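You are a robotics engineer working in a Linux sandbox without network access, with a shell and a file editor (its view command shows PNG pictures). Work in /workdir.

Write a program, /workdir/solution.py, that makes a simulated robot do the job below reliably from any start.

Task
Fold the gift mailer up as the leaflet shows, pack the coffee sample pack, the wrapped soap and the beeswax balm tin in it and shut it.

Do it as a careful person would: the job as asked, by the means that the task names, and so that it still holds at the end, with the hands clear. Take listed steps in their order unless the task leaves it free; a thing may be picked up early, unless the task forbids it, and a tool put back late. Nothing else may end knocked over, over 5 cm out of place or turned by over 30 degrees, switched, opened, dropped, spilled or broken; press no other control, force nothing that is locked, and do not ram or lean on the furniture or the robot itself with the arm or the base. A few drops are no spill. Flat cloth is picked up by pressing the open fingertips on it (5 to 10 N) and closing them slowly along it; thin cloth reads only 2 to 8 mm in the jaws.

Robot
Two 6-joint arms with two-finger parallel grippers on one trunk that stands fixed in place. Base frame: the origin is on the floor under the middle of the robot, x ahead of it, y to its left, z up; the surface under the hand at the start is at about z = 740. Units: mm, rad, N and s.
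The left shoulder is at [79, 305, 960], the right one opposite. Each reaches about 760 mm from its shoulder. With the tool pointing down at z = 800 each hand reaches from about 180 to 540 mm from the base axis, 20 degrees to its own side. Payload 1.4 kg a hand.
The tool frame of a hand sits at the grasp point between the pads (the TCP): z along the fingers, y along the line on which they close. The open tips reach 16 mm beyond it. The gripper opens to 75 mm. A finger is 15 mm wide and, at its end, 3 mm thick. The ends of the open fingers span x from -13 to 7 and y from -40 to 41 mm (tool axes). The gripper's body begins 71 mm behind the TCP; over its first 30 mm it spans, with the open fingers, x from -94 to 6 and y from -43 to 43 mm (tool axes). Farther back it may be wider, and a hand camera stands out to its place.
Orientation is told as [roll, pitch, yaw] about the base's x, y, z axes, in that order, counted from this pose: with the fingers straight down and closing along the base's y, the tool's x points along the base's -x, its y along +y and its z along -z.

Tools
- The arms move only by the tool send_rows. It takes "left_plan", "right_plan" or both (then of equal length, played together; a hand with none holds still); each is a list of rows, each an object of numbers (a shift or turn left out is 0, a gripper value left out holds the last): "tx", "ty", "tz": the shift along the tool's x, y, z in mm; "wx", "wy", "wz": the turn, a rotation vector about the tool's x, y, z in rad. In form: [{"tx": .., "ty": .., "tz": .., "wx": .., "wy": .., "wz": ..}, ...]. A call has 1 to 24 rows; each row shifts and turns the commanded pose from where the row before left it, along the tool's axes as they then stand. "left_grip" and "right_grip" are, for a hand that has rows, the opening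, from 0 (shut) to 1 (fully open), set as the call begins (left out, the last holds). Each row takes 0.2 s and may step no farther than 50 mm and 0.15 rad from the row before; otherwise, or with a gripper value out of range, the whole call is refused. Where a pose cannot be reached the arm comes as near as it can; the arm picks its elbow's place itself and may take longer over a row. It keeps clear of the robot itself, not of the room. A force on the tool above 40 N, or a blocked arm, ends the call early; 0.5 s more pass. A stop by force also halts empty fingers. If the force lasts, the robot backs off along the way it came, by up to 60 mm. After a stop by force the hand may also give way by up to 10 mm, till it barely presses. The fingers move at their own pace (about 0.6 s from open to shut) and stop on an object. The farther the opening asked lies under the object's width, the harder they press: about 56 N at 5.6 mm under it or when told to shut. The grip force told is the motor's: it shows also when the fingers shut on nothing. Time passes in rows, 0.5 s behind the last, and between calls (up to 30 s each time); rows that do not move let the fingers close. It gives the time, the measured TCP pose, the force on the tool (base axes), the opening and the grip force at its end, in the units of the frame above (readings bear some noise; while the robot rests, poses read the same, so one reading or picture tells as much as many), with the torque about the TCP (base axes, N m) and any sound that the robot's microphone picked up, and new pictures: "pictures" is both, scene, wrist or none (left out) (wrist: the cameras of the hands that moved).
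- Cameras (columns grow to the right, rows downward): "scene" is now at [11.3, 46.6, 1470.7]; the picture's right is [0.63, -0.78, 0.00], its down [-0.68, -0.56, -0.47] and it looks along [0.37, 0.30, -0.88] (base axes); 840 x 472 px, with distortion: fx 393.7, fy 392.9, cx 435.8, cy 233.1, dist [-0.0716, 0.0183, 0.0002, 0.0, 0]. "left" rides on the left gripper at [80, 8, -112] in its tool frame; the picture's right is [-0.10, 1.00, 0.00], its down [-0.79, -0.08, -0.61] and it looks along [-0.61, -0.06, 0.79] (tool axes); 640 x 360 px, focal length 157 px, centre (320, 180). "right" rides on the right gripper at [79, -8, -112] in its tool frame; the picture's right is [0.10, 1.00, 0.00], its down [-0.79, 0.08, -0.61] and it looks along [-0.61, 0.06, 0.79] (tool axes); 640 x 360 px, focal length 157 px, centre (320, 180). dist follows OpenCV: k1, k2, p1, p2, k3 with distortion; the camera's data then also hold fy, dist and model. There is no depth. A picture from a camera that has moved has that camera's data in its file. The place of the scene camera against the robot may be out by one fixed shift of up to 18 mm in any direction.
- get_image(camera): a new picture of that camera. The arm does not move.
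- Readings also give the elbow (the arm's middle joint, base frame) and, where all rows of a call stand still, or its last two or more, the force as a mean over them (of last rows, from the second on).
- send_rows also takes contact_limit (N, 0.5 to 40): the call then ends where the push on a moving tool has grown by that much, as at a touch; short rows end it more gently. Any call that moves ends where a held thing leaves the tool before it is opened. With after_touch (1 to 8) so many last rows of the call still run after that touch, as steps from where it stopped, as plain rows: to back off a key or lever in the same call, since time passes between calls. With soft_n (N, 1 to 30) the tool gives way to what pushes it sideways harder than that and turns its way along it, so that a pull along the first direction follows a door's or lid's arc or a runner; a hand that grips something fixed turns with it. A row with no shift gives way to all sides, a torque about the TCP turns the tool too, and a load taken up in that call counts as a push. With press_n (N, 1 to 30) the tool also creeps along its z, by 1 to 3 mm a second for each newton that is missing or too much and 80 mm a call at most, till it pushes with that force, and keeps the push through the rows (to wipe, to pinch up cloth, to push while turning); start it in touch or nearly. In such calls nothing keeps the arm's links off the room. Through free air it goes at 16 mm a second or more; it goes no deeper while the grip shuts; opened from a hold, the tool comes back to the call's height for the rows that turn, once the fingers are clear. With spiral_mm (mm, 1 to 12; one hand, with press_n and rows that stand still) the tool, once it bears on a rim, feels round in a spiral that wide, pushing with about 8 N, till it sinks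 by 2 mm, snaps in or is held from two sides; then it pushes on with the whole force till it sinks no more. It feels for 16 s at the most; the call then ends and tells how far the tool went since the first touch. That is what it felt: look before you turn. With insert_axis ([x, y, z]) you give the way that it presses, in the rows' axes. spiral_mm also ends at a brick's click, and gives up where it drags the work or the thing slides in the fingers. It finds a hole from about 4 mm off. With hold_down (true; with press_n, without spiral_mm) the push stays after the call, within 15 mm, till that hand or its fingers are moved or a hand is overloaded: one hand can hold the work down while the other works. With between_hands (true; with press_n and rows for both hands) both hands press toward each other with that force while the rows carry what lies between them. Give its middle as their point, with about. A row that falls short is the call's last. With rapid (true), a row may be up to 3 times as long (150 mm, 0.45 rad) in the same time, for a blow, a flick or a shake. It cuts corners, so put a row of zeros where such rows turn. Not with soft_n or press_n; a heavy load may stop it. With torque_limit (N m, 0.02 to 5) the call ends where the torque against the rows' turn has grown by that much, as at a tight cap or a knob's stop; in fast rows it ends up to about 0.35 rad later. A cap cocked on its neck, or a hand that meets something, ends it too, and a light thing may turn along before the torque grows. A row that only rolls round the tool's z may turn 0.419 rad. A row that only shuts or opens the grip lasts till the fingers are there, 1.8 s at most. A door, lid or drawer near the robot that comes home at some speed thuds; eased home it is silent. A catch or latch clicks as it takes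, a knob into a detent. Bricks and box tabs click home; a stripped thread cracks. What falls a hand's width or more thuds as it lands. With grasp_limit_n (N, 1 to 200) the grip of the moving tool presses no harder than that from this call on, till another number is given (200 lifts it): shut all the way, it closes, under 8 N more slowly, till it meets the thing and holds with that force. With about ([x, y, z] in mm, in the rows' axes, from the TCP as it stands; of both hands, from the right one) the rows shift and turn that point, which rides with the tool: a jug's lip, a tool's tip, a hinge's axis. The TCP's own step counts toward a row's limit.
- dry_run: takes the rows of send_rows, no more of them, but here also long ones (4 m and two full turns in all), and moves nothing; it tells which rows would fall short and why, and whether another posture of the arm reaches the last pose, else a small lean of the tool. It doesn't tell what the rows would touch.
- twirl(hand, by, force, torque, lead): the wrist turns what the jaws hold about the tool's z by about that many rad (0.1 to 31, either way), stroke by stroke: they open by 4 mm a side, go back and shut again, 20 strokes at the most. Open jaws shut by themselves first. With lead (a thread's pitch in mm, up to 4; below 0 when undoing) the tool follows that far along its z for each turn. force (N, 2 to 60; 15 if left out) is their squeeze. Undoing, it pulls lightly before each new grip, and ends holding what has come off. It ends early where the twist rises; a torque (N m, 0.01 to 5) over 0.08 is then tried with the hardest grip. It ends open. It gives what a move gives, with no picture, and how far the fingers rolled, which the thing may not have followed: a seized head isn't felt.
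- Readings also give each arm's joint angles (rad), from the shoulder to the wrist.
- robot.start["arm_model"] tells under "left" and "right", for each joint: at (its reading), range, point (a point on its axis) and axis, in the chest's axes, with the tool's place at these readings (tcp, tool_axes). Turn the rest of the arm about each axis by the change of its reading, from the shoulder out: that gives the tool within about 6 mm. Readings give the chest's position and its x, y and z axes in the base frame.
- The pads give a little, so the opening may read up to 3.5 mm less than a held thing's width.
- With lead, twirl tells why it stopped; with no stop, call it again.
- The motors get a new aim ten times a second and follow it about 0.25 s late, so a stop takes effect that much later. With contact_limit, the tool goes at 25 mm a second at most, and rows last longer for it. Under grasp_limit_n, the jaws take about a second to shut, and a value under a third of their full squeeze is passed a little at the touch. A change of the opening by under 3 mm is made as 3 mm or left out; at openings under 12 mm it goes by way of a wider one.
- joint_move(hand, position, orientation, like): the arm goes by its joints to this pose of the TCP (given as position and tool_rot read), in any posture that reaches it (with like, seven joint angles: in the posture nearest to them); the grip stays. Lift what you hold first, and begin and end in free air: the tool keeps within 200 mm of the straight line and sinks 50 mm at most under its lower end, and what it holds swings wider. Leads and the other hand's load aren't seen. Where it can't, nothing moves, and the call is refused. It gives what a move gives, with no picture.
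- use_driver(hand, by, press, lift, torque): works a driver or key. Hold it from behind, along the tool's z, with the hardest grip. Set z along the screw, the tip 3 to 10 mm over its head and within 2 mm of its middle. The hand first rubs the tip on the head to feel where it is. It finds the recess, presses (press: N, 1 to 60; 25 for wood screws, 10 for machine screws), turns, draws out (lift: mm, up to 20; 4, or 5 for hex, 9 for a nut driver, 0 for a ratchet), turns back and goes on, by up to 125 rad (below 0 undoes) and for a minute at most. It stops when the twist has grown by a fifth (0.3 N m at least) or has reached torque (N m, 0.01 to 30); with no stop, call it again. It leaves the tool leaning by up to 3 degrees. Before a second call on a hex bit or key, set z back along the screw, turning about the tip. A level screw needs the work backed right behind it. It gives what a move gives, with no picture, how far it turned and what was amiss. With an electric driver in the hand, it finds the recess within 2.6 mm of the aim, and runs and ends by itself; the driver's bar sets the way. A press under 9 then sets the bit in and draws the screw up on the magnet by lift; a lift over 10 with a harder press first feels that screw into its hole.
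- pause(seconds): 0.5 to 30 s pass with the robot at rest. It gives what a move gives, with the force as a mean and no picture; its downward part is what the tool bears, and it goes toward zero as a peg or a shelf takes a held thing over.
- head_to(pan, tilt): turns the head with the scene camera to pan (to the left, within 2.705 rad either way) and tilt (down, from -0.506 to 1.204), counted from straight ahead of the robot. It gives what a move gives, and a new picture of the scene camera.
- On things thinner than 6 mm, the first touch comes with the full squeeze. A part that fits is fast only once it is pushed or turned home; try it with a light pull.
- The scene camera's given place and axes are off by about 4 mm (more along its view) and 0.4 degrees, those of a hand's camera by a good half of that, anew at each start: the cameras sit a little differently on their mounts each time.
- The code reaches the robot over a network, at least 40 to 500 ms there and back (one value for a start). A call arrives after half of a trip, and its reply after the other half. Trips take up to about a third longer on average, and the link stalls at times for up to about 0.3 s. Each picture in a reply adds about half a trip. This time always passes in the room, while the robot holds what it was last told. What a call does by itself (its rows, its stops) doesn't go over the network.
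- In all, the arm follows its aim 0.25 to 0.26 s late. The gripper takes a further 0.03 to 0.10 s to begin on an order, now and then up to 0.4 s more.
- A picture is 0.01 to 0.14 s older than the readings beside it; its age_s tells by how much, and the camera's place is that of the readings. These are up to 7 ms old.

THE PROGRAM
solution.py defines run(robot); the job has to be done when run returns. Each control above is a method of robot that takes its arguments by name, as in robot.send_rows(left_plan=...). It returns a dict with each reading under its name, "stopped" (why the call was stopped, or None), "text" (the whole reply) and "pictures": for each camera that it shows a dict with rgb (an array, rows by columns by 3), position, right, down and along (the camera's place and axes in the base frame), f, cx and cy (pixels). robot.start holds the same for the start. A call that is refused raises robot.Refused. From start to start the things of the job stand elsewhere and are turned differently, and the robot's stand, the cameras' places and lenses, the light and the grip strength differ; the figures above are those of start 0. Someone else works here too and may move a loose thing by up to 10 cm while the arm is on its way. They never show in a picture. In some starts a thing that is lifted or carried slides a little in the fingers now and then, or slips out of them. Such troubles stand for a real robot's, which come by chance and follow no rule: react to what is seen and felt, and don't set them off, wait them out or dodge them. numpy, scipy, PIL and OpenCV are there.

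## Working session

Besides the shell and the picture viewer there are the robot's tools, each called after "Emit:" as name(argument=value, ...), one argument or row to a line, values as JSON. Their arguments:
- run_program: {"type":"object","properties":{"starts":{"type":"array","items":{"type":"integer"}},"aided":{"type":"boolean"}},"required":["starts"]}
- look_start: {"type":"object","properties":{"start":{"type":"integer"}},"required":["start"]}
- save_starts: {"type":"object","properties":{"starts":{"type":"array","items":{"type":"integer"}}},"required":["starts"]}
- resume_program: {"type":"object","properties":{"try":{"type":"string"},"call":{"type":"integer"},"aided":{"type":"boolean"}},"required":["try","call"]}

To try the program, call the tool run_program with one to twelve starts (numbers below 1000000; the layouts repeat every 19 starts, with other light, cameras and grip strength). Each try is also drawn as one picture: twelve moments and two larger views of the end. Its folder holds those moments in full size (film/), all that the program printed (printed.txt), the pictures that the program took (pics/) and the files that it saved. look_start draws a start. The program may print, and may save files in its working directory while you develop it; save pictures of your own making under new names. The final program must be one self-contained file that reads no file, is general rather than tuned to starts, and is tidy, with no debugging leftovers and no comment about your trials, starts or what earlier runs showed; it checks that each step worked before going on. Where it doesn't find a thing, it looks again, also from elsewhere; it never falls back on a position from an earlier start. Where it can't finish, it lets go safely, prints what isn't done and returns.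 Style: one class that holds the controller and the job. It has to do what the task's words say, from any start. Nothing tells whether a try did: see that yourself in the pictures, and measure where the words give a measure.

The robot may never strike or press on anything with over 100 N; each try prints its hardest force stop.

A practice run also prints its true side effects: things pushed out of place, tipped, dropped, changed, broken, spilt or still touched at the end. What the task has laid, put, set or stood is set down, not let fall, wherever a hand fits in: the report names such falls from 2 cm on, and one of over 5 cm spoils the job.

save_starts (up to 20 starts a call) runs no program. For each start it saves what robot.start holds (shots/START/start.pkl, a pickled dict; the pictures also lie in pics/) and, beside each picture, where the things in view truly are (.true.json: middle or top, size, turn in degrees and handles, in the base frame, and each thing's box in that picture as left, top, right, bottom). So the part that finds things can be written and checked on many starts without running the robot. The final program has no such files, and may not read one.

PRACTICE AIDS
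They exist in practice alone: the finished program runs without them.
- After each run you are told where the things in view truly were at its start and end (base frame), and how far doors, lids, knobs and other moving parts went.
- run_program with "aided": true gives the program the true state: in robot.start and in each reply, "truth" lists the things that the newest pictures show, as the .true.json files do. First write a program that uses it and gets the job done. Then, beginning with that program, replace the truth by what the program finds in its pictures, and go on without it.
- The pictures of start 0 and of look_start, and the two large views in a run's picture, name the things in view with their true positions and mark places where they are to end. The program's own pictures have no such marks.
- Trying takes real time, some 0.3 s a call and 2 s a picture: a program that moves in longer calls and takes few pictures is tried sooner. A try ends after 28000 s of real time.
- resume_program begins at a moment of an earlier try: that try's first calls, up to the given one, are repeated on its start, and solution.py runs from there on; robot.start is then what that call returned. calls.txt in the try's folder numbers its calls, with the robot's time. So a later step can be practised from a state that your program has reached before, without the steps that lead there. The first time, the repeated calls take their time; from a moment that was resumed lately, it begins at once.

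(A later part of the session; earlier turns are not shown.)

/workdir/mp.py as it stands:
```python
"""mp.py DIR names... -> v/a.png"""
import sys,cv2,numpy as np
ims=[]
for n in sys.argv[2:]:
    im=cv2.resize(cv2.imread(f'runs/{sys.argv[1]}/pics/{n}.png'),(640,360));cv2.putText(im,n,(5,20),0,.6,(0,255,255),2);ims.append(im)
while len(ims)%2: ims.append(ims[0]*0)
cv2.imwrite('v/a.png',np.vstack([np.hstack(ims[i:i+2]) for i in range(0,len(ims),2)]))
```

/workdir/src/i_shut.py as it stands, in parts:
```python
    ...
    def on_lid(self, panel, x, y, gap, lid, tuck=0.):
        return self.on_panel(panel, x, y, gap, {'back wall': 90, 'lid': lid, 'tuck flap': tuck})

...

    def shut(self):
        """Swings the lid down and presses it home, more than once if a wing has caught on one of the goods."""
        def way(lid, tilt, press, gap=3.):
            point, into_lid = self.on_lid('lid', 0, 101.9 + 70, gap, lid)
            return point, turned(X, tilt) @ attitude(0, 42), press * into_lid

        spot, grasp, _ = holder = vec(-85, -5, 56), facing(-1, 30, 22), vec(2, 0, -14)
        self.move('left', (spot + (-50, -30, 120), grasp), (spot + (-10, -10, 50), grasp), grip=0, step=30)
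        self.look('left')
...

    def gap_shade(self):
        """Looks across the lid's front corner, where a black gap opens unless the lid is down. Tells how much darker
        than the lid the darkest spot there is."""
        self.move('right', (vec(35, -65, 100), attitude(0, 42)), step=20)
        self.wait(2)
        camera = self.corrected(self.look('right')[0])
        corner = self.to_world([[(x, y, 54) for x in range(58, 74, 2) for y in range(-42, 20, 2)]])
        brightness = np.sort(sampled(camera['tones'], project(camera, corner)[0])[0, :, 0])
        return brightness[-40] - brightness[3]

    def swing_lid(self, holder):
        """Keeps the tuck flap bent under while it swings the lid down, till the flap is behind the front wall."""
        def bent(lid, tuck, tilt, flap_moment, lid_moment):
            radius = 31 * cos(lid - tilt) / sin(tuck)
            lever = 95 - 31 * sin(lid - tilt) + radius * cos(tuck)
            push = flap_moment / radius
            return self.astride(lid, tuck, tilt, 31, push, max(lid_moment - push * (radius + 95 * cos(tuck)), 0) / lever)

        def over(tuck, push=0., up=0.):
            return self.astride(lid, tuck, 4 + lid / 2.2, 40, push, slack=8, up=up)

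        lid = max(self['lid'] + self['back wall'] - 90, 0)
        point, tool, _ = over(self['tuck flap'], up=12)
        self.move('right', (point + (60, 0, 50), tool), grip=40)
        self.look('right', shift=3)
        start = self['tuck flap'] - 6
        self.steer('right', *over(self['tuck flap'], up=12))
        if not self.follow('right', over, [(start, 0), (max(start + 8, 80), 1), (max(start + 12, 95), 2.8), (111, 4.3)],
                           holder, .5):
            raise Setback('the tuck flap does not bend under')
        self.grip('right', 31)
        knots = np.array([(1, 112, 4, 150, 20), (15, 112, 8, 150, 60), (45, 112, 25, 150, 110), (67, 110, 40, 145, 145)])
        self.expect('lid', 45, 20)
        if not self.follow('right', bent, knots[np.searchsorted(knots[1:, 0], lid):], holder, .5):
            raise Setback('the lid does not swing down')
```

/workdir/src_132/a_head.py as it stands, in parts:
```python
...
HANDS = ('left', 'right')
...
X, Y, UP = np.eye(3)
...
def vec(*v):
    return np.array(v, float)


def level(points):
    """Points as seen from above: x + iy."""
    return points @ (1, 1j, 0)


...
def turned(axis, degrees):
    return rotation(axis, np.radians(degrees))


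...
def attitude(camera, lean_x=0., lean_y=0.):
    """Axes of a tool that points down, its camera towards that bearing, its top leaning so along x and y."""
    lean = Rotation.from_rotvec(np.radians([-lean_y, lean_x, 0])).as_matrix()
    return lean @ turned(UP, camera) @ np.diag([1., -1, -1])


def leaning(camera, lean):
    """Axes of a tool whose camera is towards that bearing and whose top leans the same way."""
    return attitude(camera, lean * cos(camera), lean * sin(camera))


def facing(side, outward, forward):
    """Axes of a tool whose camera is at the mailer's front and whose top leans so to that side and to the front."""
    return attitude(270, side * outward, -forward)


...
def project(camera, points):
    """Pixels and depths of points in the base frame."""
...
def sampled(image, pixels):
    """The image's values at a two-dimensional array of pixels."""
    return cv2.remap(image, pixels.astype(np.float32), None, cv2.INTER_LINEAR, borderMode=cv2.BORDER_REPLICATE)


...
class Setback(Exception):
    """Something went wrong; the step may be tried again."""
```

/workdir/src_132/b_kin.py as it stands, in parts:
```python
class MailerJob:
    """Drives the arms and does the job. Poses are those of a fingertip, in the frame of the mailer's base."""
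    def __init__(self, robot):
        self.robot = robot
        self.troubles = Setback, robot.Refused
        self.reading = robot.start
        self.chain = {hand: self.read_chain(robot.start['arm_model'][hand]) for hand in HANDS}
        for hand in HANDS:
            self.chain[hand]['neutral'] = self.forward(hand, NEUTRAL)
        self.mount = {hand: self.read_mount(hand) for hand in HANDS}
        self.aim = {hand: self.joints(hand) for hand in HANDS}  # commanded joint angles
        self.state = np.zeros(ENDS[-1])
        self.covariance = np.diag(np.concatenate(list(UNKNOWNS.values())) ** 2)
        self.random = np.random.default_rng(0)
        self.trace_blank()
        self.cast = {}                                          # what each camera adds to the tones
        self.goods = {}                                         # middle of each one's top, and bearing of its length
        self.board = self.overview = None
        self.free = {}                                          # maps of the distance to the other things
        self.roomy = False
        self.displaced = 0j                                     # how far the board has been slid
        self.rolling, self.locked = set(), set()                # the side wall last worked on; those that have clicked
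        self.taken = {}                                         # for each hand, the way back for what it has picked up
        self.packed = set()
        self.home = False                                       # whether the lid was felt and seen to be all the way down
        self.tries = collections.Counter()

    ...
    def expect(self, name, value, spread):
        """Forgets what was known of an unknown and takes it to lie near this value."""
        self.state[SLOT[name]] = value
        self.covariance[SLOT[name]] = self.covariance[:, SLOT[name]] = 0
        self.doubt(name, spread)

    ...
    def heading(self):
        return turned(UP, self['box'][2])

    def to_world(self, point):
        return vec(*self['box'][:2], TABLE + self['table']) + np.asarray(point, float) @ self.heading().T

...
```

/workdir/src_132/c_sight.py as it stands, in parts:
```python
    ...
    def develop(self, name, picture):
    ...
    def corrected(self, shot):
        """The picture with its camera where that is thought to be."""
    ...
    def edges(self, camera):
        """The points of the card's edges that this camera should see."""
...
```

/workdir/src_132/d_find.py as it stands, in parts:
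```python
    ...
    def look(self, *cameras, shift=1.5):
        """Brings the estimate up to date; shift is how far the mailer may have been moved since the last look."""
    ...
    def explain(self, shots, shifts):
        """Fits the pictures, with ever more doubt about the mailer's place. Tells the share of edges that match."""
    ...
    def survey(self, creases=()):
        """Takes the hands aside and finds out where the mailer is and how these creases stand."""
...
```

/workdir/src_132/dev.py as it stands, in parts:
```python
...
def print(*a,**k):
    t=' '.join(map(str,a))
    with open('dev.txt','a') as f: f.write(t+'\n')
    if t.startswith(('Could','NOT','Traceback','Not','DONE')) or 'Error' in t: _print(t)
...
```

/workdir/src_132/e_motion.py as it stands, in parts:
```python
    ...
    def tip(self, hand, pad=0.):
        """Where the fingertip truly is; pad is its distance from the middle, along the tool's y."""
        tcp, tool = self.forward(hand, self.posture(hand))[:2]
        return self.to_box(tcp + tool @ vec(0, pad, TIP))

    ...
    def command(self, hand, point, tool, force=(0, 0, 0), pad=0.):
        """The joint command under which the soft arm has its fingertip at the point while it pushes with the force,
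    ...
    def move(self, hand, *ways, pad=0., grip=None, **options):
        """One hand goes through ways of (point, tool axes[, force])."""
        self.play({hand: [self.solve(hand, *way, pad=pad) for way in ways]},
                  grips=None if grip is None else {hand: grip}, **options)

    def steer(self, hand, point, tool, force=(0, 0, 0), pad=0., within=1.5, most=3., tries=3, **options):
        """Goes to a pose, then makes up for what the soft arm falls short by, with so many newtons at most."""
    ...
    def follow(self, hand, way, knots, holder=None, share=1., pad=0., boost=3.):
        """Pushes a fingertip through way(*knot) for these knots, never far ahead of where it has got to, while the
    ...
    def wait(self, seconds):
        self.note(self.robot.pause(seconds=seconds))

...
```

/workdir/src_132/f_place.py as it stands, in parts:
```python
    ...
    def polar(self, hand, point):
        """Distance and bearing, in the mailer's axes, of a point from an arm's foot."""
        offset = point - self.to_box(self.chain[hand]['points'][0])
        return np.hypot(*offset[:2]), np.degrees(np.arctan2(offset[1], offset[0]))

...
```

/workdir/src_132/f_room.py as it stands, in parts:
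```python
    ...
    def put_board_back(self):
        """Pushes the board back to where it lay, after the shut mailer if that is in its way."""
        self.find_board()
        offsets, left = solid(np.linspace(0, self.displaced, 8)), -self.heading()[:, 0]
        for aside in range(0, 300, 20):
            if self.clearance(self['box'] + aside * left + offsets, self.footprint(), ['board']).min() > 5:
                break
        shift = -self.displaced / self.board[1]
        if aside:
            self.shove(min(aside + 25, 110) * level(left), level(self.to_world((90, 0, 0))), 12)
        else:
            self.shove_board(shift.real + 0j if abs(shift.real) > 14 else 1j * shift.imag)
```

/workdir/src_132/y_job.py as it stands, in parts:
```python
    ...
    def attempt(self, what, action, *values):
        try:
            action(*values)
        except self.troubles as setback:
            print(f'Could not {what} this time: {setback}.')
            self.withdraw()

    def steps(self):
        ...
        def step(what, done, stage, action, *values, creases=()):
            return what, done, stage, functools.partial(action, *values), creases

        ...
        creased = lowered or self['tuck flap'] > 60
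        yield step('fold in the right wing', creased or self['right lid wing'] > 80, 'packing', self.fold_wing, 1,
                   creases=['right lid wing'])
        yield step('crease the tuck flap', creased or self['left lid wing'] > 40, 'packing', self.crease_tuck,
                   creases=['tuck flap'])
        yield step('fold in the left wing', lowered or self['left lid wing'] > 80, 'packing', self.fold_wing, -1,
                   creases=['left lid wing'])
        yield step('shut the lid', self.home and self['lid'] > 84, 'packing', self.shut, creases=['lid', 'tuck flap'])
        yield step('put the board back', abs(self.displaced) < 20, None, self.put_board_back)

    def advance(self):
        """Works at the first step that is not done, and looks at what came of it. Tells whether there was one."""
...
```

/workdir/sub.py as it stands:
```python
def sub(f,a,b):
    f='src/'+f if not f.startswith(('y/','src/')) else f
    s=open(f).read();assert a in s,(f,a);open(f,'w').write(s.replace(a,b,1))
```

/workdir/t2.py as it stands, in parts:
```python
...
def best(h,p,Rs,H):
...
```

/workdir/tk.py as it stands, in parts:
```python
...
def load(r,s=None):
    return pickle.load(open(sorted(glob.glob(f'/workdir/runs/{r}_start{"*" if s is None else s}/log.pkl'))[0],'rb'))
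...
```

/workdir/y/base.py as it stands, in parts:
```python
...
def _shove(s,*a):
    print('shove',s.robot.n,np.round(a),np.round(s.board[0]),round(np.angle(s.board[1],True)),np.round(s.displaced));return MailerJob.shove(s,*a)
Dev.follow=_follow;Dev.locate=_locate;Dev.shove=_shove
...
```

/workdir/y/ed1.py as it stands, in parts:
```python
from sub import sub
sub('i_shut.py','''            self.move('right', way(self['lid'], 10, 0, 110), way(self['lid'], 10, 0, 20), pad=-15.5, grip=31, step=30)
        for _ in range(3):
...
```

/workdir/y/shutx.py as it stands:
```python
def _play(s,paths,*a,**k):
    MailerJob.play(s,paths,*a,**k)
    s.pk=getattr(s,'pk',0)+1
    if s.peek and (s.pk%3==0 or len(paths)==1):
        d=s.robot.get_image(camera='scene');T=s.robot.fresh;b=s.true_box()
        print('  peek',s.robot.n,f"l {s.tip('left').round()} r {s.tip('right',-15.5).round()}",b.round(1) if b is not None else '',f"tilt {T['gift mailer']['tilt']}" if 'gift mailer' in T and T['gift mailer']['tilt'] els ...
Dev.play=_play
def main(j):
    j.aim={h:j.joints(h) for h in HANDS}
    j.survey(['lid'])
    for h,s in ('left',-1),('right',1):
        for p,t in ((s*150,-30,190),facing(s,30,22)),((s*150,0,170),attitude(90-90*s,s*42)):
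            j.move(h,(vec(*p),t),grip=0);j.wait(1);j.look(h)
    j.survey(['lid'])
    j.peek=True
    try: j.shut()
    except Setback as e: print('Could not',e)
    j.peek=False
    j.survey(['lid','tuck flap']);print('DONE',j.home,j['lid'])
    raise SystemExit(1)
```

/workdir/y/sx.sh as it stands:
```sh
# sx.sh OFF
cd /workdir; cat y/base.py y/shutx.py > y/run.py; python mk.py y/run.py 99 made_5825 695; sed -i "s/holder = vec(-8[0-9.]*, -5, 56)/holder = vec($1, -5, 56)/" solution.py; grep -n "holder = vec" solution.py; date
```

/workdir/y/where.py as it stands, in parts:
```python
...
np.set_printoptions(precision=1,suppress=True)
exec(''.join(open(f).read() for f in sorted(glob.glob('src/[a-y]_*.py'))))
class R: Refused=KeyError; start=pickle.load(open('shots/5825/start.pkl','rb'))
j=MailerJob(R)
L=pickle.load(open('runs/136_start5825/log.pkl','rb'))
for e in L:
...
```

View /workdir/v/a.png

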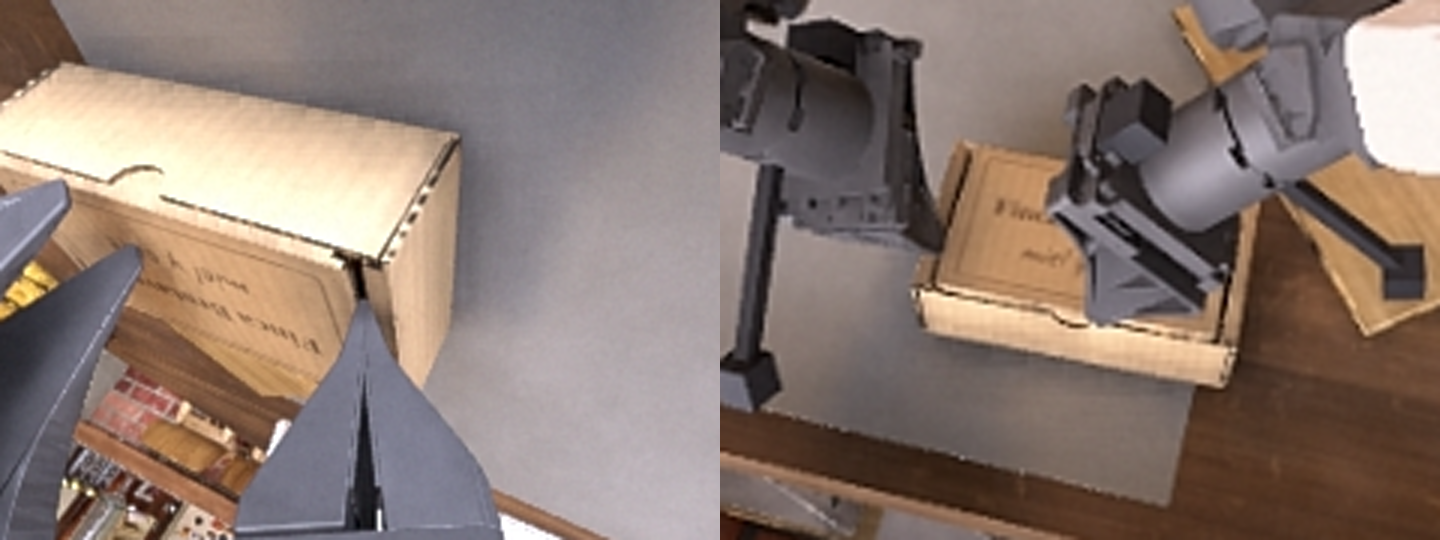

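```bash
cd /workdir; python - <<'E'
s=open('src/i_shut.py').read()
a=s.index('    def shut(self):');b=s.index('    def gap_shade')
new='''    def above_lid(self, lid, tilt, press, gap=3.):
        point, into_lid = self.on_lid('lid', 0, 101.9 + 70, gap, lid)
        return point, turned(X, tilt) @ attitude(0, 42), press * into_lid

    def shut(self):
        """Swings the lid down and presses it home, more than once if a wing has caught on one of the goods."""
        way = self.above_lid
        if self['lid'] < 62:
            self.swing_lid()
        else:
            self.move('right', way(self['lid'], 10, 0, 110), way(self['lid'], 10, 0, 20), pad=-15.5, grip=31, step=30)
        for _ in range(3):
            if self.follow('right', way, [(69, 15, 3), (78, 0, 5), (90, -8, 7)], pad=-15.5, boost=6):
                break
            self.move('right', way(75, 5, 0, 12), pad=-15.5, step=12)
        self.move('right', way(91, -8, 12), pad=-15.5, step=8)
        self.wait(6)
        angle = 90 - max(self.tip('right', -15.5)[2] - 60, 0)       # the lid's top lies some 55 mm high when it is home
        self.move('right', way(90, -8, 0), way(90, -8, 0, 35), pad=-15.5, step=15)
        self.expect('lid', angle, 3)
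        self.expect('tuck flap', 178 - angle, 5)
        self.home = angle > 88 and self.gap_shade() < .7
        self.move('right', (vec(60, -20, 165), attitude(0, 42)), step=25)

'''
s=s[:a]+new+s[b:]
open('src/i_shut.py','w').write(s)
from sub import sub
sub('i_shut.py','def swing_lid(self, holder):','def swing_lid(self):')
sub('i_shut.py','''        lid = max(self['lid'] + self['back wall'] - 90, 0)
        point, tool, _ = over(''','''        spot, grasp, _ = holder = vec(-86, -5, 56), facing(-1, 30, 22), vec(1, 0, -14)
        self.move('left', (spot + (-50, -30, 120), grasp), (spot + (-10, -10, 50), grasp), grip=0, step=30)
        self.look('left')
        self.steer('left', spot + 8 * UP, grasp, step=25)
        self.move('left', (spot, grasp, -3 * UP), holder, step=8)
        lid = max(self['lid'] + self['back wall'] - 90, 0)
        point, tool, _ = over(''')
sub('i_shut.py','''            raise Setback('the lid does not swing down')
''','''            raise Setback('the lid does not swing down')
        self.move('right', self.above_lid(68, 30, 2.5), self.above_lid(69, 15, 3), pad=-15.5, step=8)
        # The left finger stands right beside the wing and could bend it onto the goods, so it leaves before that is down.
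        spot = self.tip('left')
        self.move('left', *((spot + shift, grasp) for shift in ((0, 0, 3), (-5, 0, 22), (-50, -30, 120))), step=15)
''')
E
sh y/sx.sh -77
```

```text
made_5825 call 695
1304:        holder = vec(-15, 10, CARD), attitude(180, -5, 35)
1346:        holder = vec(-30 * side, -3, CARD), facing(-side, 12, 27)
1783:        spot, grasp, _ = holder = vec(-77, -5, 56), facing(-1, 30, 22), vec(1, 0, -14)
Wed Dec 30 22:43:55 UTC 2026
```

Emit:
resume_program(
  try="132_start5825",
  call=695,
  aided=true,
)

```text
start 5825: the program crashed; ended at 1447 s after 82 calls; force stops 0; side effects: none; picture: runs/137_start5825/film.png
truly, at the start (base frame, mm): gift mailer middle [392.0, 343.0, 741.0], turned -86.0 degrees; coffee sample pack middle [495.0, -70.0, 756.0], turned 128.0 degrees; gift mailer inside top [396.0, 343.0, 743.0], turned -86.0 degrees; wrapped soap middle [563.0, -17.0, 756.0], turned 128.0 degrees; beeswax balm tin middle [621.0, 28.0, 756.0], turned 128.0 degrees; gift mailer right front ear middle [325.0, 232.0, 741.0], turned to -0.0 degrees (shut 90.0, open 0.0); gift mailer front wall middle [317.0, 338.0, 741.0], turned to 0.0 degrees (shut 90.0, open 0.0); gift mailer right outer wall middle [399.0, 228.0, 741.0], turned to -0.0 degrees (shut 90.0, open 0.0); gift mailer right wall top middle [401.0, 198.0, 741.0], turned to -0.0 degrees (shut 90.0, open 0.0); gift mailer right inner wall middle [403.0, 169.0, 741.0], turned to 0.0 degrees (shut 90.0, open 0.0); gift mailer left front ear middle [311.0, 444.0, 741.0], turned to -0.0 degrees (shut 90.0, open 0.0); gift mailer right back ear middle [472.0, 242.0, 741.0], turned to 0.0 degrees (shut 90.0, open 0.0); gift mailer back wall middle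 [467.0, 347.0, 741.0], turned to -0.0 degrees (shut 90.0, open 0.0); gift mailer left outer wall middle [385.0, 457.0, 741.0], turned to -0.0 degrees (shut 90.0, open 0.0); gift mailer left wall top middle [383.0, 487.0, 741.0], turned to -0.0 degrees (shut 90.0, open 0.0); gift mailer left back ear middle [459.0, 453.0, 741.0], turned to 0.0 degrees (shut 90.0, open 0.0)
truly, at the end (base frame, mm): gift mailer middle [384.0, 3.0, 742.0], turned -132.0 degrees; coffee sample pack middle [420.0, 28.0, 752.0], turned 55.0 degrees; gift mailer inside top [387.0, 1.0, 743.0], turned -132.0 degrees; wrapped soap middle [362.0, -51.0, 751.0], turned -42.0 degrees; beeswax balm tin middle [390.0, -10.0, 752.0], turned 125.0 degrees; gift mailer tuck flap middle [388.0, 0.0, 886.0], turned to 79.6 degrees (shut 90.0, open 0.0); gift mailer right lid wing middle [348.0, -66.0, 837.0], turned to 93.5 degrees (shut 90.0, open 0.0); gift mailer lid middle [412.0, -22.0, 841.0], turned to 12.3 degrees (shut 90.0, open 0.0); gift mailer right wall top middle [327.0, -60.0, 795.0], turned to 80.3 degrees (shut 90.0, open 0.0); gift mailer left lid wing middle [450.0, 48.0, 837.0], turned to 88.5 degrees (shut 90.0, open 0.0); gift mailer right inner wall middle [330.0, -57.0, 770.0], turned to 98.8 degrees (shut 90.0, open 0.0); gift mailer right outer wall middle [325.0, -62.0, 768.0], turned to 89.6 degrees (shut 90.0, open 0.0); gift mailer back wall middle [421.0, -29.0, 768.0], turned to 90.5 degrees (shut 90.0, open 0.0); gift mailer front wall middle [348.0, 36.0, 768.0], turned to 90.5 degrees (shut 90.0, open 0.0); gift mailer left wall top middle [441.0, 67.0, 794.0], turned to 94.9 degrees (shut 90.0, open 0.0); gift mailer left inner wall middle [438.0, 64.0, 768.0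], turned to 84.3 degrees (shut 90.0, open 0.0)
truly, parts that move: gift mailer right front ear turns from 90 (shut) to 0 (open) degrees: -0 at the start, -0 to -0 on the way, -0 at the end; gift mailer front wall turns from 90 (shut) to 0 (open) degrees: 0 at the start, 0 to 90.6 on the way, 90.5 at the end; gift mailer right outer wall turns from 90 (shut) to 0 (open) degrees: -0 at the start, -0 to 89.6 on the way, 89.6 at the end; gift mailer right wall top turns from 90 (shut) to 0 (open) degrees: -0 at the start, -0 to 80.3 on the way, 80.3 at the end; gift mailer right inner wall turns from 90 (shut) to 0 (open) degrees: 0 at the start, 0 to 98.8 on the way, 98.8 at the end; gift mailer left front ear turns from 90 (shut) to 0 (open) degrees: -0 at the start, -0 to -0 on the way, -0 at the end; gift mailer right back ear turns from 90 (shut) to 0 (open) degrees: 0 at the start, 0 to 0 on the way, 0 at the end; gift mailer back wall turns from 90 (shut) to 0 (open) degrees: -0 at the start, -0 to 91.5 on the way, 90.5 at the end
Could not the lid does not swing down
DONE False 22.777875631321262
```

```bash
cd /workdir; cp solution_132.py solution.py; cut -c1-170 $(ls -d runs/13*_start5825 | tail -1)/dev.txt | tail -n +7
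```

```text
  peek 717 l [-90. -11. 110.] r [194. -52. 239.] [407.6  99.8 -84.5]  l=0 tf=71 llw=89 rlw=94 lwt=82 fw=91
 look 718 l 0.98 box [408. 100. -85.] err [-6.9 -0.5 -0.5] 
  peek 720 l [-80.  -1.  70.] r [194. -51. 239.] [407.6  99.8 -84.5]  l=0 tf=71 llw=89 rlw=94 lwt=82 fw=91
  peek 722 l [-78.  -3.  65.] r [194. -51. 239.] [407.6  99.8 -84.5]  l=0 tf=71 llw=89 rlw=94 lwt=82 fw=91
  peek 724 l [-78.  -4.  64.] r [194. -51. 239.] [407.6  99.8 -84.5]  l=0 tf=71 llw=89 rlw=94 lwt=82 fw=91
  peek 726 l [-81.  -9.  52.] r [194. -51. 239.] [406.9 101.  -85. ]  l=0 tf=71 llw=89 rlw=94 lwt=95 fw=91
  peek 728 l [-81.  -9.  52.] r [ 62.  55. 231.] [406.9 101.  -85. ]  l=0 tf=71 llw=89 rlw=94 lwt=95 fw=91
 look 729 r 1.00 box [407. 101. -85.] err [-5.4  1.1 -0.2] lwt=95(82) liw=84(97)
  peek 731 l [-79. -10.  52.] r [  4.  57. 179.] [406.9 101.  -85. ]  l=0 tf=71 llw=89 rlw=94 lwt=95 fw=91
  peek 733 l [-79. -10.  52.] r [  0.  57. 179.] [406.9 101.  -85. ]  l=0 tf=71 llw=89 rlw=94 lwt=95 fw=91
  peek 735 l [-79. -10.  52.] r [ -1.  55. 176.] [406.9 101.  -85. ]  l=0 tf=71 llw=89 rlw=94 lwt=95 fw=91
  peek 739 l [-78. -11.  51.] r [  3.  55. 146.] [406.9 101.  -85. ]  l=1 tf=118 llw=89 rlw=94 lwt=95 fw=91
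  peek 744 l [-79. -10.  51.] r [  4.  41. 131.] [406.9 101.  -85. ]  l=6 tf=133 llw=89 rlw=94 lwt=95 fw=91
  peek 748 l [-79. -10.  51.] r [  3.  31. 130.] [407.  101.3 -84.8]  l=9 tf=134 llw=89 rlw=94 lwt=95 fw=91
  peek 752 l [-79. -10.  51.] r [  2.  23. 126.] [406.9 101.  -85. ]  l=16 tf=136 llw=89 rlw=94 lwt=95 fw=91
  peek 756 l [-79. -10.  51.] r [  2.  20. 124.] [406.9 101.  -85. ]  l=19 tf=136 llw=89 rlw=94 lwt=95 fw=90
  peek 760 l [-79. -10.  51.] r [  3.  16. 122.] [406.9 101.  -85. ]  l=22 tf=135 llw=89 rlw=94 lwt=95 fw=90
  peek 764 l [-79. -10.  51.] r [  3.  13. 120.] [407.  101.3 -84.8]  l=26 tf=135 llw=89 rlw=94 lwt=95 fw=90
  peek 768 l [-79. -10.  51.] r [  3.  10. 118.] [407.  101.3 -84.8]  l=29 tf=135 llw=89 rlw=94 lwt=95 fw=90
  peek 772 l [-79. -10.  51.] r [  3.   8. 117.] [407.  101.3 -84.8]  l=31 tf=135 llw=90 rlw=94 lwt=95 fw=90
follow short 773 right [  3.  -6. 110.]
Could not the lid does not swing down
 survey 777 0.76 box [ 384.    3. -132.] err [10.8 -2.1 12.2] fw=90 bw=90 l=12(23) tf=80(64) llw=88 lwt=95(82) liw=84(97) rlw=94 row=90 rwt=80 riw=99 
DONE False 22.777875631321262
```

```bash
cd /workdir; cat > y/gapoff.py <<'E'
import glob,pickle,os,json,numpy as np
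np.set_printoptions(precision=1,suppress=True)
exec(''.join(open(f).read() for f in sorted(glob.glob('src/[a-y]_*.py'))))
class R: Refused=KeyError; start=pickle.load(open('shots/5825/start.pkl','rb'))
j=MailerJob(R)
L=pickle.load(open('runs/136_start5825/log.pkl','rb'))
e=[e for e in L if e['n']==798][0]
j.cast=e['cast'];j.reading=e['reading']
d=json.load(open('runs/132_start5825/pics/803_right.json'));d['rgb']=cv2.imread('runs/132_start5825/pics/803_right.png')[...,::-1].copy()
out=[]
for shifts in (1.5,20),(1.5,20),(8,20),(20,):
    j.state=e['state'].copy();j.covariance=e['cov'].astype(float)
    sh=j.develop('right',d)
    print(shifts,j['box'],end=' ')
    s=j.explain([sh],shifts);print(round(s,2),j['box'],round(j['lid'],1),end=' ')
    cam=j.corrected(sh)
    corner=j.to_world([[(x, y, 54) for x in range(58, 74, 2) for y in range(-42, 20, 2)]])
    px=project(cam,corner)[0]
    b=np.sort(sampled(cam['tones'],px)[0,:,0]);print(b[-40]-b[3])
    im=cv2.resize(d['rgb'][20:200,130:370,::-1],None,fx=3,fy=3,interpolation=cv2.INTER_CUBIC)
    for p in j.edges(cam)['pixels']: cv2.circle(im,np.int32((p-(130,20))*3+1),1,(0,255,0),-1)
    for p in px[0][::3]: cv2.circle(im,np.int32((p-(130,20))*3+1),1,(0,0,255),-1)
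    out.append(im)
cv2.imwrite('v/a.png',np.hstack([out[0],out[3]]))
E
python y/gapoff.py
```

```text
(1.5, 20) [401.4 101.2 -85.1] 0.69 [398.9 100.6 -85.2] 91.0 0.7076927
(1.5, 20) [401.4 101.2 -85.1] 0.69 [398.1 100.9 -85.2] 91.1 0.79061055
(8, 20) [401.4 101.2 -85.1] 0.98 [390.  123.3 -81.3] 89.7 2.0275888
(20,) [401.4 101.2 -85.1] 0.98 [390.3 124.3 -81.1] 89.7 2.0093524
```

View /workdir/v/a.png

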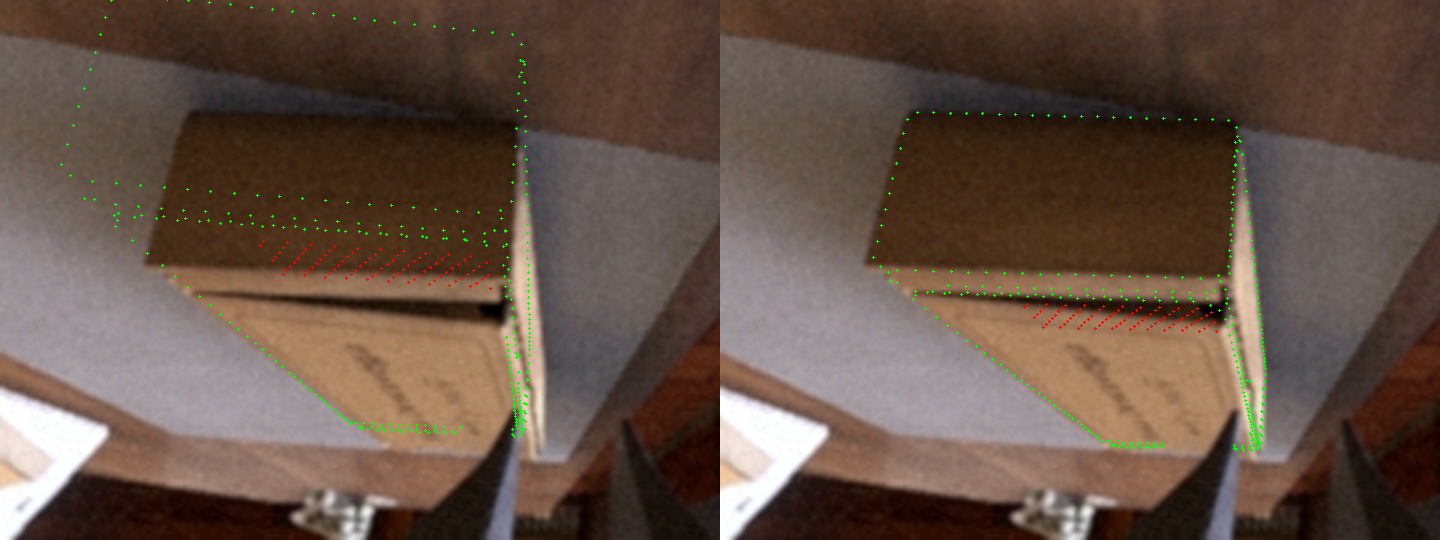

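```bash
cd /workdir; python - <<'E'
from sub import sub
sub('i_shut.py',"camera = self.corrected(self.look('right')[0])","camera = self.corrected(self.look('right', shift=8)[0])")
E
python mp.py 132_start5719 763_left 768_left 800_left 821_left 861_left 894_scene; ls runs/132_start5719/film; grep -c . runs/132_start5719/calls.txt; grep -n get_image runs/132_start5719/calls.txt | tail -24 | cut -d: -f2 | paste -s
```

```text
00_0s.png
01_86s.png
02_240s.png
03_421s.png
04_581s.png
05_736s.png
06_841s.png
07_908s.png
08_1007s.png
09_1121s.png
10_1205s.png
11_1250s.png
849
671 1013.1 s get_image	677 1022.0 s get_image	714 1067.4 s get_image	717 1072.4 s get_image	718 1072.5 s get_image	719 1072.7 s get_image	721 1084.1 s get_image	723 1088.0 s get_image	724 1088.1 s get_image	751 1121.0 s get_image	753 1125.7 s get_image	755 1129.7 s get_image	756 1129.8 s get_image	772 1154.2 s get_image	774 1158.0 s get_image	776 1161.9 s get_image	777 1162.0 s get_image	810 1196.9 s get_image	812 1200.7 s get_image	814 1204.6 s get_image	816 1208.5 s get_image	817 1208.6 s get_image	847 1246.2 s get_image	849 1250.0 s get_image
```

View /workdir/v/a.png

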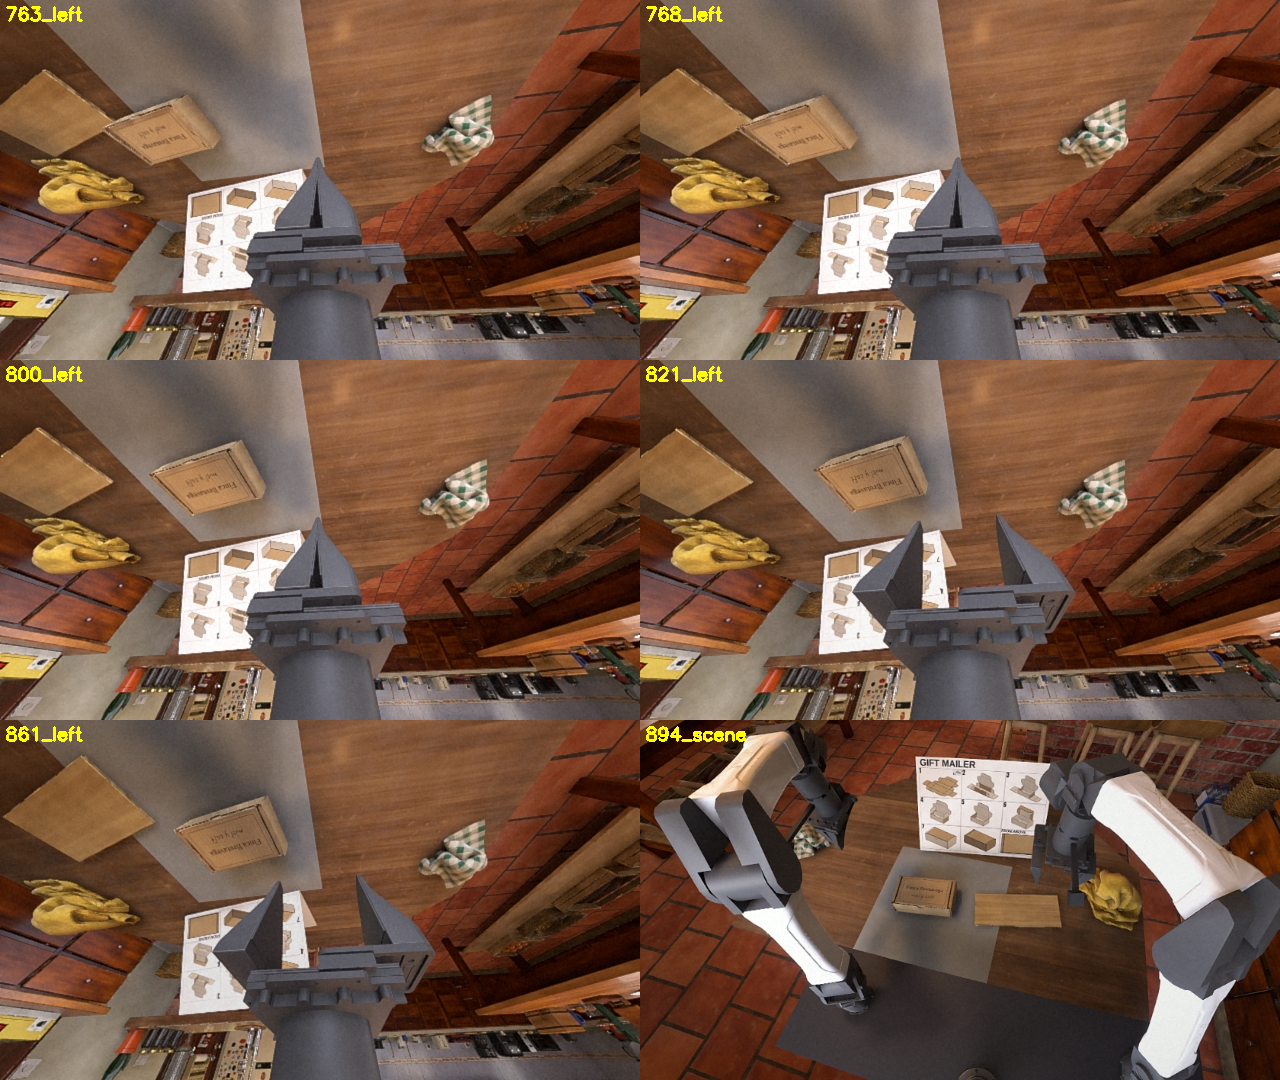

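```bash
cd /workdir; grep -n "def polar" -A6 src/f_place.py; python - <<'E'
from sub import sub
sub('i_shut.py','''    def gap_shade(self):''','''    def press_again(self):
        """Presses the lid home once more, with the hand that reaches it best."""
        point = self.above_lid(90, 0, 0)[0]
        options = [(hand, leaning(self.polar(hand, point)[1] + 180, lean)) for hand in HANDS for lean in (0, 10, 20)]
        hand, tool = max(options, key=lambda way: min(self.command(way[0], point + rise * UP, way[1])[1] for rise in (0, 110)))
        self.move(hand, (point + 110 * UP, tool), (point + 30 * UP, tool), grip=0, step=30)
        self.steer(hand, point + 15 * UP, tool, step=15, within=3)
        self.move(hand, (point, tool), (point, tool, -11 * UP), step=8)
        self.wait(4)
        self.jolted = self.tip(hand)[2] > 62
        self.move(hand, (point, tool), (point + 110 * UP, tool), step=15)

    def gap_shade(self):''')
sub('f_room.py','''        if aside:
''','''        if aside:
            self.jolted = True
''')
sub('b_kin.py','''        self.tries = ''','''        self.jolted = False                                     # whether the mailer has been slid since then
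        self.tries = ''')
sub('y_job.py','''None, self.put_board_back)
''','''None, self.put_board_back)
        yield step('press the lid home again', not self.jolted, None, self.press_again)
''')
s=open('y/shutx.py').read()
s=s.replace('''    try: j.shut()
    except Setback as e: print('Could not',e)
''','''    j.attempt('shut',j.shut)
''').replace("    raise SystemExit(1)\n",'''    left=-j.heading()[:,0]
    for d in 110,70:
        j.attempt('shove',j.shove,d*level(left),level(j.to_world((90,0,0))),12);j.survey()
    j.peek=True;j.attempt('again',j.press_again);j.peek=False;j.survey();print('DONE',j.jolted)
    raise SystemExit(1)
''').replace("s.pk%3==0","s.pk%5==0")
open('y/shutx.py','w').write(s)
s=open('y/base.py').read().replace("print('shove',s.robot.n,np.round(a),np.round(s.board[0]),round(np.angle(s.board[1],True)),np.round(s.displaced))","print('shove',s.robot.n,np.round(a),np.round(s.displaced))");open('y/base.py','w').write(s)
E
sh y/sx.sh -79.5
```

```text
71:    def polar(self, hand, point):
72-        """Distance and bearing, in the mailer's axes, of a point from an arm's foot."""
73-        offset = point - self.to_box(self.chain[hand]['points'][0])
74-        return np.hypot(*offset[:2]), np.degrees(np.arctan2(offset[1], offset[0]))
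75-
76-    def reaching(self, hand, point, aside):
77-        """Axes of a tool that leans back as far as its reach demands, its camera aside or towards the arm's foot."""
made_5825 call 695
1306:        holder = vec(-15, 10, CARD), attitude(180, -5, 35)
1348:        holder = vec(-30 * side, -3, CARD), facing(-side, 12, 27)
1797:        spot, grasp, _ = holder = vec(-79.5, -5, 56), facing(-1, 30, 22), vec(1, 0, -14)
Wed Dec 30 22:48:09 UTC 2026
```

Emit:
resume_program(
  try="132_start5825",
  call=695,
  aided=true,
)

```text
start 5825: the program crashed; ended at 1595 s after 168 calls; force stops 0; side effects: none; picture: runs/138_start5825/film.png
truly, at the start (base frame, mm): gift mailer middle [392.0, 343.0, 741.0], turned -86.0 degrees; coffee sample pack middle [495.0, -70.0, 756.0], turned 128.0 degrees; gift mailer inside top [396.0, 343.0, 743.0], turned -86.0 degrees; wrapped soap middle [563.0, -17.0, 756.0], turned 128.0 degrees; beeswax balm tin middle [621.0, 28.0, 756.0], turned 128.0 degrees; gift mailer right front ear middle [325.0, 232.0, 741.0], turned to -0.0 degrees (shut 90.0, open 0.0); gift mailer front wall middle [317.0, 338.0, 741.0], turned to 0.0 degrees (shut 90.0, open 0.0); gift mailer right outer wall middle [399.0, 228.0, 741.0], turned to -0.0 degrees (shut 90.0, open 0.0); gift mailer right wall top middle [401.0, 198.0, 741.0], turned to -0.0 degrees (shut 90.0, open 0.0); gift mailer right inner wall middle [403.0, 169.0, 741.0], turned to 0.0 degrees (shut 90.0, open 0.0); gift mailer left front ear middle [311.0, 444.0, 741.0], turned to -0.0 degrees (shut 90.0, open 0.0); gift mailer right back ear middle [472.0, 242.0, 741.0], turned to 0.0 degrees (shut 90.0, open 0.0); gift mailer back wall middle [467.0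, 347.0, 741.0], turned to -0.0 degrees (shut 90.0, open 0.0); gift mailer left outer wall middle [385.0, 457.0, 741.0], turned to -0.0 degrees (shut 90.0, open 0.0); gift mailer left wall top middle [383.0, 487.0, 741.0], turned to -0.0 degrees (shut 90.0, open 0.0); gift mailer left back ear middle [459.0, 453.0, 741.0], turned to 0.0 degrees (shut 90.0, open 0.0)
truly, at the end (base frame, mm): gift mailer inside top [405.0, 296.0, 743.0], turned -86.0 degrees; gift mailer left wall top middle [395.0, 381.0, 794.0], turned to 94.8 degrees (shut 90.0, open 0.0); gift mailer left lid wing middle [396.0, 373.0, 773.0], turned to 88.8 degrees (shut 90.0, open 0.0); gift mailer left outer wall middle [395.0, 385.0, 768.0], turned to 89.5 degrees (shut 90.0, open 0.0); gift mailer left inner wall middle [395.0, 377.0, 768.0], turned to 84.4 degrees (shut 90.0, open 0.0); gift mailer lid middle [401.0, 296.0, 792.0], turned to 91.5 degrees (shut 90.0, open 0.0); gift mailer front wall middle [351.0, 293.0, 768.0], turned to 89.2 degrees (shut 90.0, open 0.0); gift mailer tuck flap middle [354.0, 293.0, 767.0], turned to 88.0 degrees (shut 90.0, open 0.0); gift mailer right wall top middle [406.0, 211.0, 795.0], turned to 82.8 degrees (shut 90.0, open 0.0); goods board middle [554.0, -24.0, 744.0], turned 128.0 degrees; gift mailer right lid wing middle [407.0, 219.0, 773.0], turned to 88.8 degrees (shut 90.0, open 0.0); gift mailer right inner wall middle [406.0, 215.0, 770.0], turned to 96.3 degrees (shut 90.0, open 0.0); gift mailer right outer wall middle [406.0, 208.0, 768.0], turned to 89.5 degrees (shut 90.0, open 0.0); yellow t-shirt middle [637.0, -285.0, 773.0], its own corners (two of the hem, then the upper outer ends) [[640.0, -351.0, 741.0], [642.0, -295.0,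 741.0], [735.0, -257.0, 741.0], [559.0, -343.0, 746.0]], the middle of its top edge [643.0, -203.0, 742.0], 20% lying open
truly, parts that move: gift mailer right front ear turns from 90 (shut) to 0 (open) degrees: -0 at the start, -0 to -0 on the way, -0 at the end; gift mailer front wall turns from 90 (shut) to 0 (open) degrees: 0 at the start, 0 to 90.6 on the way, 89.2 at the end; gift mailer right outer wall turns from 90 (shut) to 0 (open) degrees: -0 at the start, -0 to 89.6 on the way, 89.5 at the end; gift mailer right wall top turns from 90 (shut) to 0 (open) degrees: -0 at the start, -0 to 82.8 on the way, 82.8 at the end; gift mailer right inner wall turns from 90 (shut) to 0 (open) degrees: 0 at the start, 0 to 98.8 on the way, 96.3 at the end; gift mailer left front ear turns from 90 (shut) to 0 (open) degrees: -0 at the start, -0 to -0 on the way, -0 at the end; gift mailer right back ear turns from 90 (shut) to 0 (open) degrees: 0 at the start, 0 to 0 on the way, 0 at the end; gift mailer back wall turns from 90 (shut) to 0 (open) degrees: -0 at the start, -0 to 91.5 on the way, 91.2 at the end
gap 0.2 91.4
DONE True 90.92742026462491
DONE False
```

```bash
cd /workdir; cp solution_132.py solution.py; cut -c1-150 $(ls -d runs/13*_start5825 | tail -1)/dev.txt | tail -n +9
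```

```text
  peek 720 l [-83.  -0.  70.] r [193. -51. 239.] [407.6  99.8 -84.5]  l=0 tf=71 llw=89 rlw=94 lwt=82 fw=91
  peek 722 l [-80.  -4.  66.] r [193. -51. 239.] [407.6  99.8 -84.5]  l=0 tf=71 llw=89 rlw=94 lwt=82 fw=91
  peek 724 l [-80.  -4.  65.] r [193. -51. 239.] [407.6  99.8 -84.5]  l=0 tf=71 llw=89 rlw=94 lwt=82 fw=91
  peek 726 l [-83.  -7.  55.] r [193. -51. 239.] [407.3  99.8 -84.7]  l=0 tf=71 llw=89 rlw=94 lwt=95 fw=91
  peek 728 l [-83.  -8.  55.] r [ 63.  56. 231.] [407.3  99.8 -84.7]  l=0 tf=71 llw=89 rlw=94 lwt=95 fw=91
 look 729 r 0.99 box [407. 100. -85.] err [-6.2  1.8 -0.4] lwt=95(82) liw=85(97)
  peek 731 l [-81.  -9.  54.] r [  4.  58. 179.] [407.3  99.8 -84.7]  l=0 tf=71 llw=89 rlw=94 lwt=95 fw=91
  peek 733 l [-81.  -9.  54.] r [  1.  57. 176.] [407.3  99.8 -84.7]  l=0 tf=71 llw=89 rlw=94 lwt=95 fw=91
  peek 735 l [-81.  -9.  54.] r [ -1.  54. 175.] [407.3  99.8 -84.7]  l=0 tf=71 llw=89 rlw=94 lwt=95 fw=91
  peek 742 l [-82.  -9.  54.] r [  4.  41. 133.] [407.3  99.8 -84.7]  l=6 tf=132 llw=89 rlw=94 lwt=95 fw=91
  peek 748 l [-81.  -8.  55.] r [  2.  24. 130.] [407.3  99.8 -84.7]  l=15 tf=130 llw=89 rlw=94 lwt=95 fw=91
  peek 754 l [-82.  -8.  54.] r [  2.  12. 123.] [407.3  99.8 -84.7]  l=25 tf=130 llw=89 rlw=94 lwt=95 fw=90
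  peek 760 l [-82.  -8.  54.] r [  2.   3. 113.] [407.3  99.8 -84.7]  l=36 tf=131 llw=89 rlw=94 lwt=95 fw=90
  peek 766 l [-82.  -9.  54.] r [  3.  -6. 102.] [407.6  99.8 -84.5]  l=50 tf=130 llw=89 rlw=94 lwt=95 fw=90
  peek 772 l [-81. -10.  54.] r [  4. -15.  87.] [407.6  99.8 -84.5]  l=66 tf=126 llw=89 rlw=94 lwt=95 fw=90
  peek 775 l [-80. -10.  54.] r [  2. -17.  82.] [407.6  99.8 -84.5]  l=72 tf=112 llw=89 rlw=94 lwt=95 fw=90
  peek 777 l [-130.  -38.  172.] r [  2. -17.  82.] [407.7  99.7 -84.6]  l=72 tf=112 llw=89 rlw=94 lwt=95 fw=90
  peek 779 l [-130.  -38.  172.] r [  3. -20.  75.] [406.7  99.7 -84.6]  l=79 tf=99 llw=89 rlw=94 lwt=95 fw=90
!! 780 ['stopped in row 1 (right hand): the held thing left the tool; the commanded pose is now the measured one']
  peek 782 l [-130.  -39.  173.] r [  3. -24.  61.] [405.   98.2 -86. ]  l=91 tf=88 llw=89 rlw=94 lwt=95 fw=89
  peek 784 l [-130.  -39.  173.] r [  4. -24.  57.] [405.   98.2 -86. ]  l=91 tf=88 llw=89 rlw=94 lwt=95 fw=89
  peek 787 l [-130.  -39.  173.] r [  4. -25.  81.] [405.   98.2 -86. ]  l=91 tf=88 llw=89 rlw=94 lwt=95 fw=89
  peek 789 l [-130.  -39.  173.] r [ 40. -52.  94.] [405.   98.2 -86. ]  l=91 tf=88 llw=89 rlw=94 lwt=95 fw=89
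 look 791 r 0.97 box [405.  98. -86.] err [-9.5 -0.6 -0.3] fw=89(92) l=91(87) lwt=95(82) liw=84(97)
  peek 793 l [-133.  -35.  173.] r [ 63.  -7. 157.] [404.8  98.2 -85.8]  l=91 tf=88 llw=89 rlw=94 lwt=95 fw=89
 survey 797 0.99  fw=89 bw=91 l=91 low=90 lwt=95(82) liw=84(97) rlw=94 row=90 rwt=80 riw=99 
DONE True 90.92742026462491
shove 797 [ -7.+110.j 404.  +8.j  12.  +0.j] 0j
 look 800 l r 0.99  lwt=95(82) liw=84(97)
 survey 831 1.00  fw=89 l=91 low=90 lwt=95(82) liw=84(97) rlw=89(92) row=90 rwt=83 riw=96 
shove 831 [ -5. +70.j 400.+133.j  12.  +0.j] 0j
 look 834 l r 1.00  tf=89(84) lwt=95(82) liw=84(97) rlw=89(92)
 survey 852 1.00  fw=89 l=90 tf=89(83) llw=89 low=90 lwt=95(82) liw=84(97) rlw=89(92) row=90 rwt=83 riw=96 
  peek 854 l [  1. -22.  90.] r [388. -59. 235.]   l=90 tf=89 llw=89 rlw=89 lwt=95 fw=89
  peek 856 l [  0. -22.  75.] r [388. -59. 235.]   l=90 tf=89 llw=89 rlw=89 lwt=95 fw=89
  peek 858 l [ -2. -29.  49.] r [388. -59. 235.]   l=92 tf=88 llw=89 rlw=89 lwt=95 fw=89
  peek 861 l [ -1. -23. 166.] r [388. -60. 236.]   l=92 tf=88 llw=89 rlw=89 lwt=95 fw=89
 survey 863 1.00  fw=89 l=92 tf=88(83) llw=89 low=90 lwt=95(82) liw=84(97) rlw=89(92) row=90 rwt=83 riw=96 
DONE False
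```

```bash
cd /workdir; cat src/[a-z]_*.py > solution.py; python lint.py; cp solution.py solution_139.py; cp -r src src_139; diff solution_132.py solution.py | grep '^>' | cut -c1-140
```

```text
unused def __init__
unused def __getitem__
unused import numpy
[]
longest 136
>         self.jolted = False                                     # whether the mailer has been slid since then
>             self.jolted = True
>     def above_lid(self, lid, tilt, press, gap=3.):
>         point, into_lid = self.on_lid('lid', 0, 101.9 + 70, gap, lid)
>         return point, turned(X, tilt) @ attitude(0, 42), press * into_lid
> 
>         way = self.above_lid
>             self.swing_lid()
>             if self.follow('right', way, [(69, 15, 3), (78, 0, 5), (90, -8, 7)], pad=-15.5, boost=6):
>     def press_again(self):
>         """Presses the lid home once more, with the hand that reaches it best."""
>         point = self.above_lid(90, 0, 0)[0]
>         options = [(hand, leaning(self.polar(hand, point)[1] + 180, lean)) for hand in HANDS for lean in (0, 10, 20)]
>         hand, tool = max(options, key=lambda way: min(self.command(way[0], point + rise * UP, way[1])[1] for rise in (0, 110)))
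>         self.move(hand, (point + 110 * UP, tool), (point + 30 * UP, tool), grip=0, step=30)
>         self.steer(hand, point + 15 * UP, tool, step=15, within=3)
>         self.move(hand, (point, tool), (point, tool, -11 * UP), step=8)
>         self.wait(4)
>         self.jolted = self.tip(hand)[2] > 62
>         self.move(hand, (point, tool), (point + 110 * UP, tool), step=15)
> 
>         camera = self.corrected(self.look('right', shift=8)[0])
>     def swing_lid(self):
>         spot, grasp, _ = holder = vec(-86, -5, 56), facing(-1, 30, 22), vec(1, 0, -14)
>         self.move('left', (spot + (-50, -30, 120), grasp), (spot + (-10, -10, 50), grasp), grip=0, step=30)
>         self.look('left')
>         self.steer('left', spot + 8 * UP, grasp, step=25)
>         self.move('left', (spot, grasp, -3 * UP), holder, step=8)
>         self.move('right', self.above_lid(68, 30, 2.5), self.above_lid(69, 15, 3), pad=-15.5, step=8)
>         # The left finger stands right beside the wing and could bend it onto the goods, so it leaves before that is down.
>         spot = self.tip('left')
>         self.move('left', *((spot + shift, grasp) for shift in ((0, 0, 3), (-5, 0, 22), (-50, -30, 120))), step=15)
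>         yield step('press the lid home again', not self.jolted, None, self.press_again)
```

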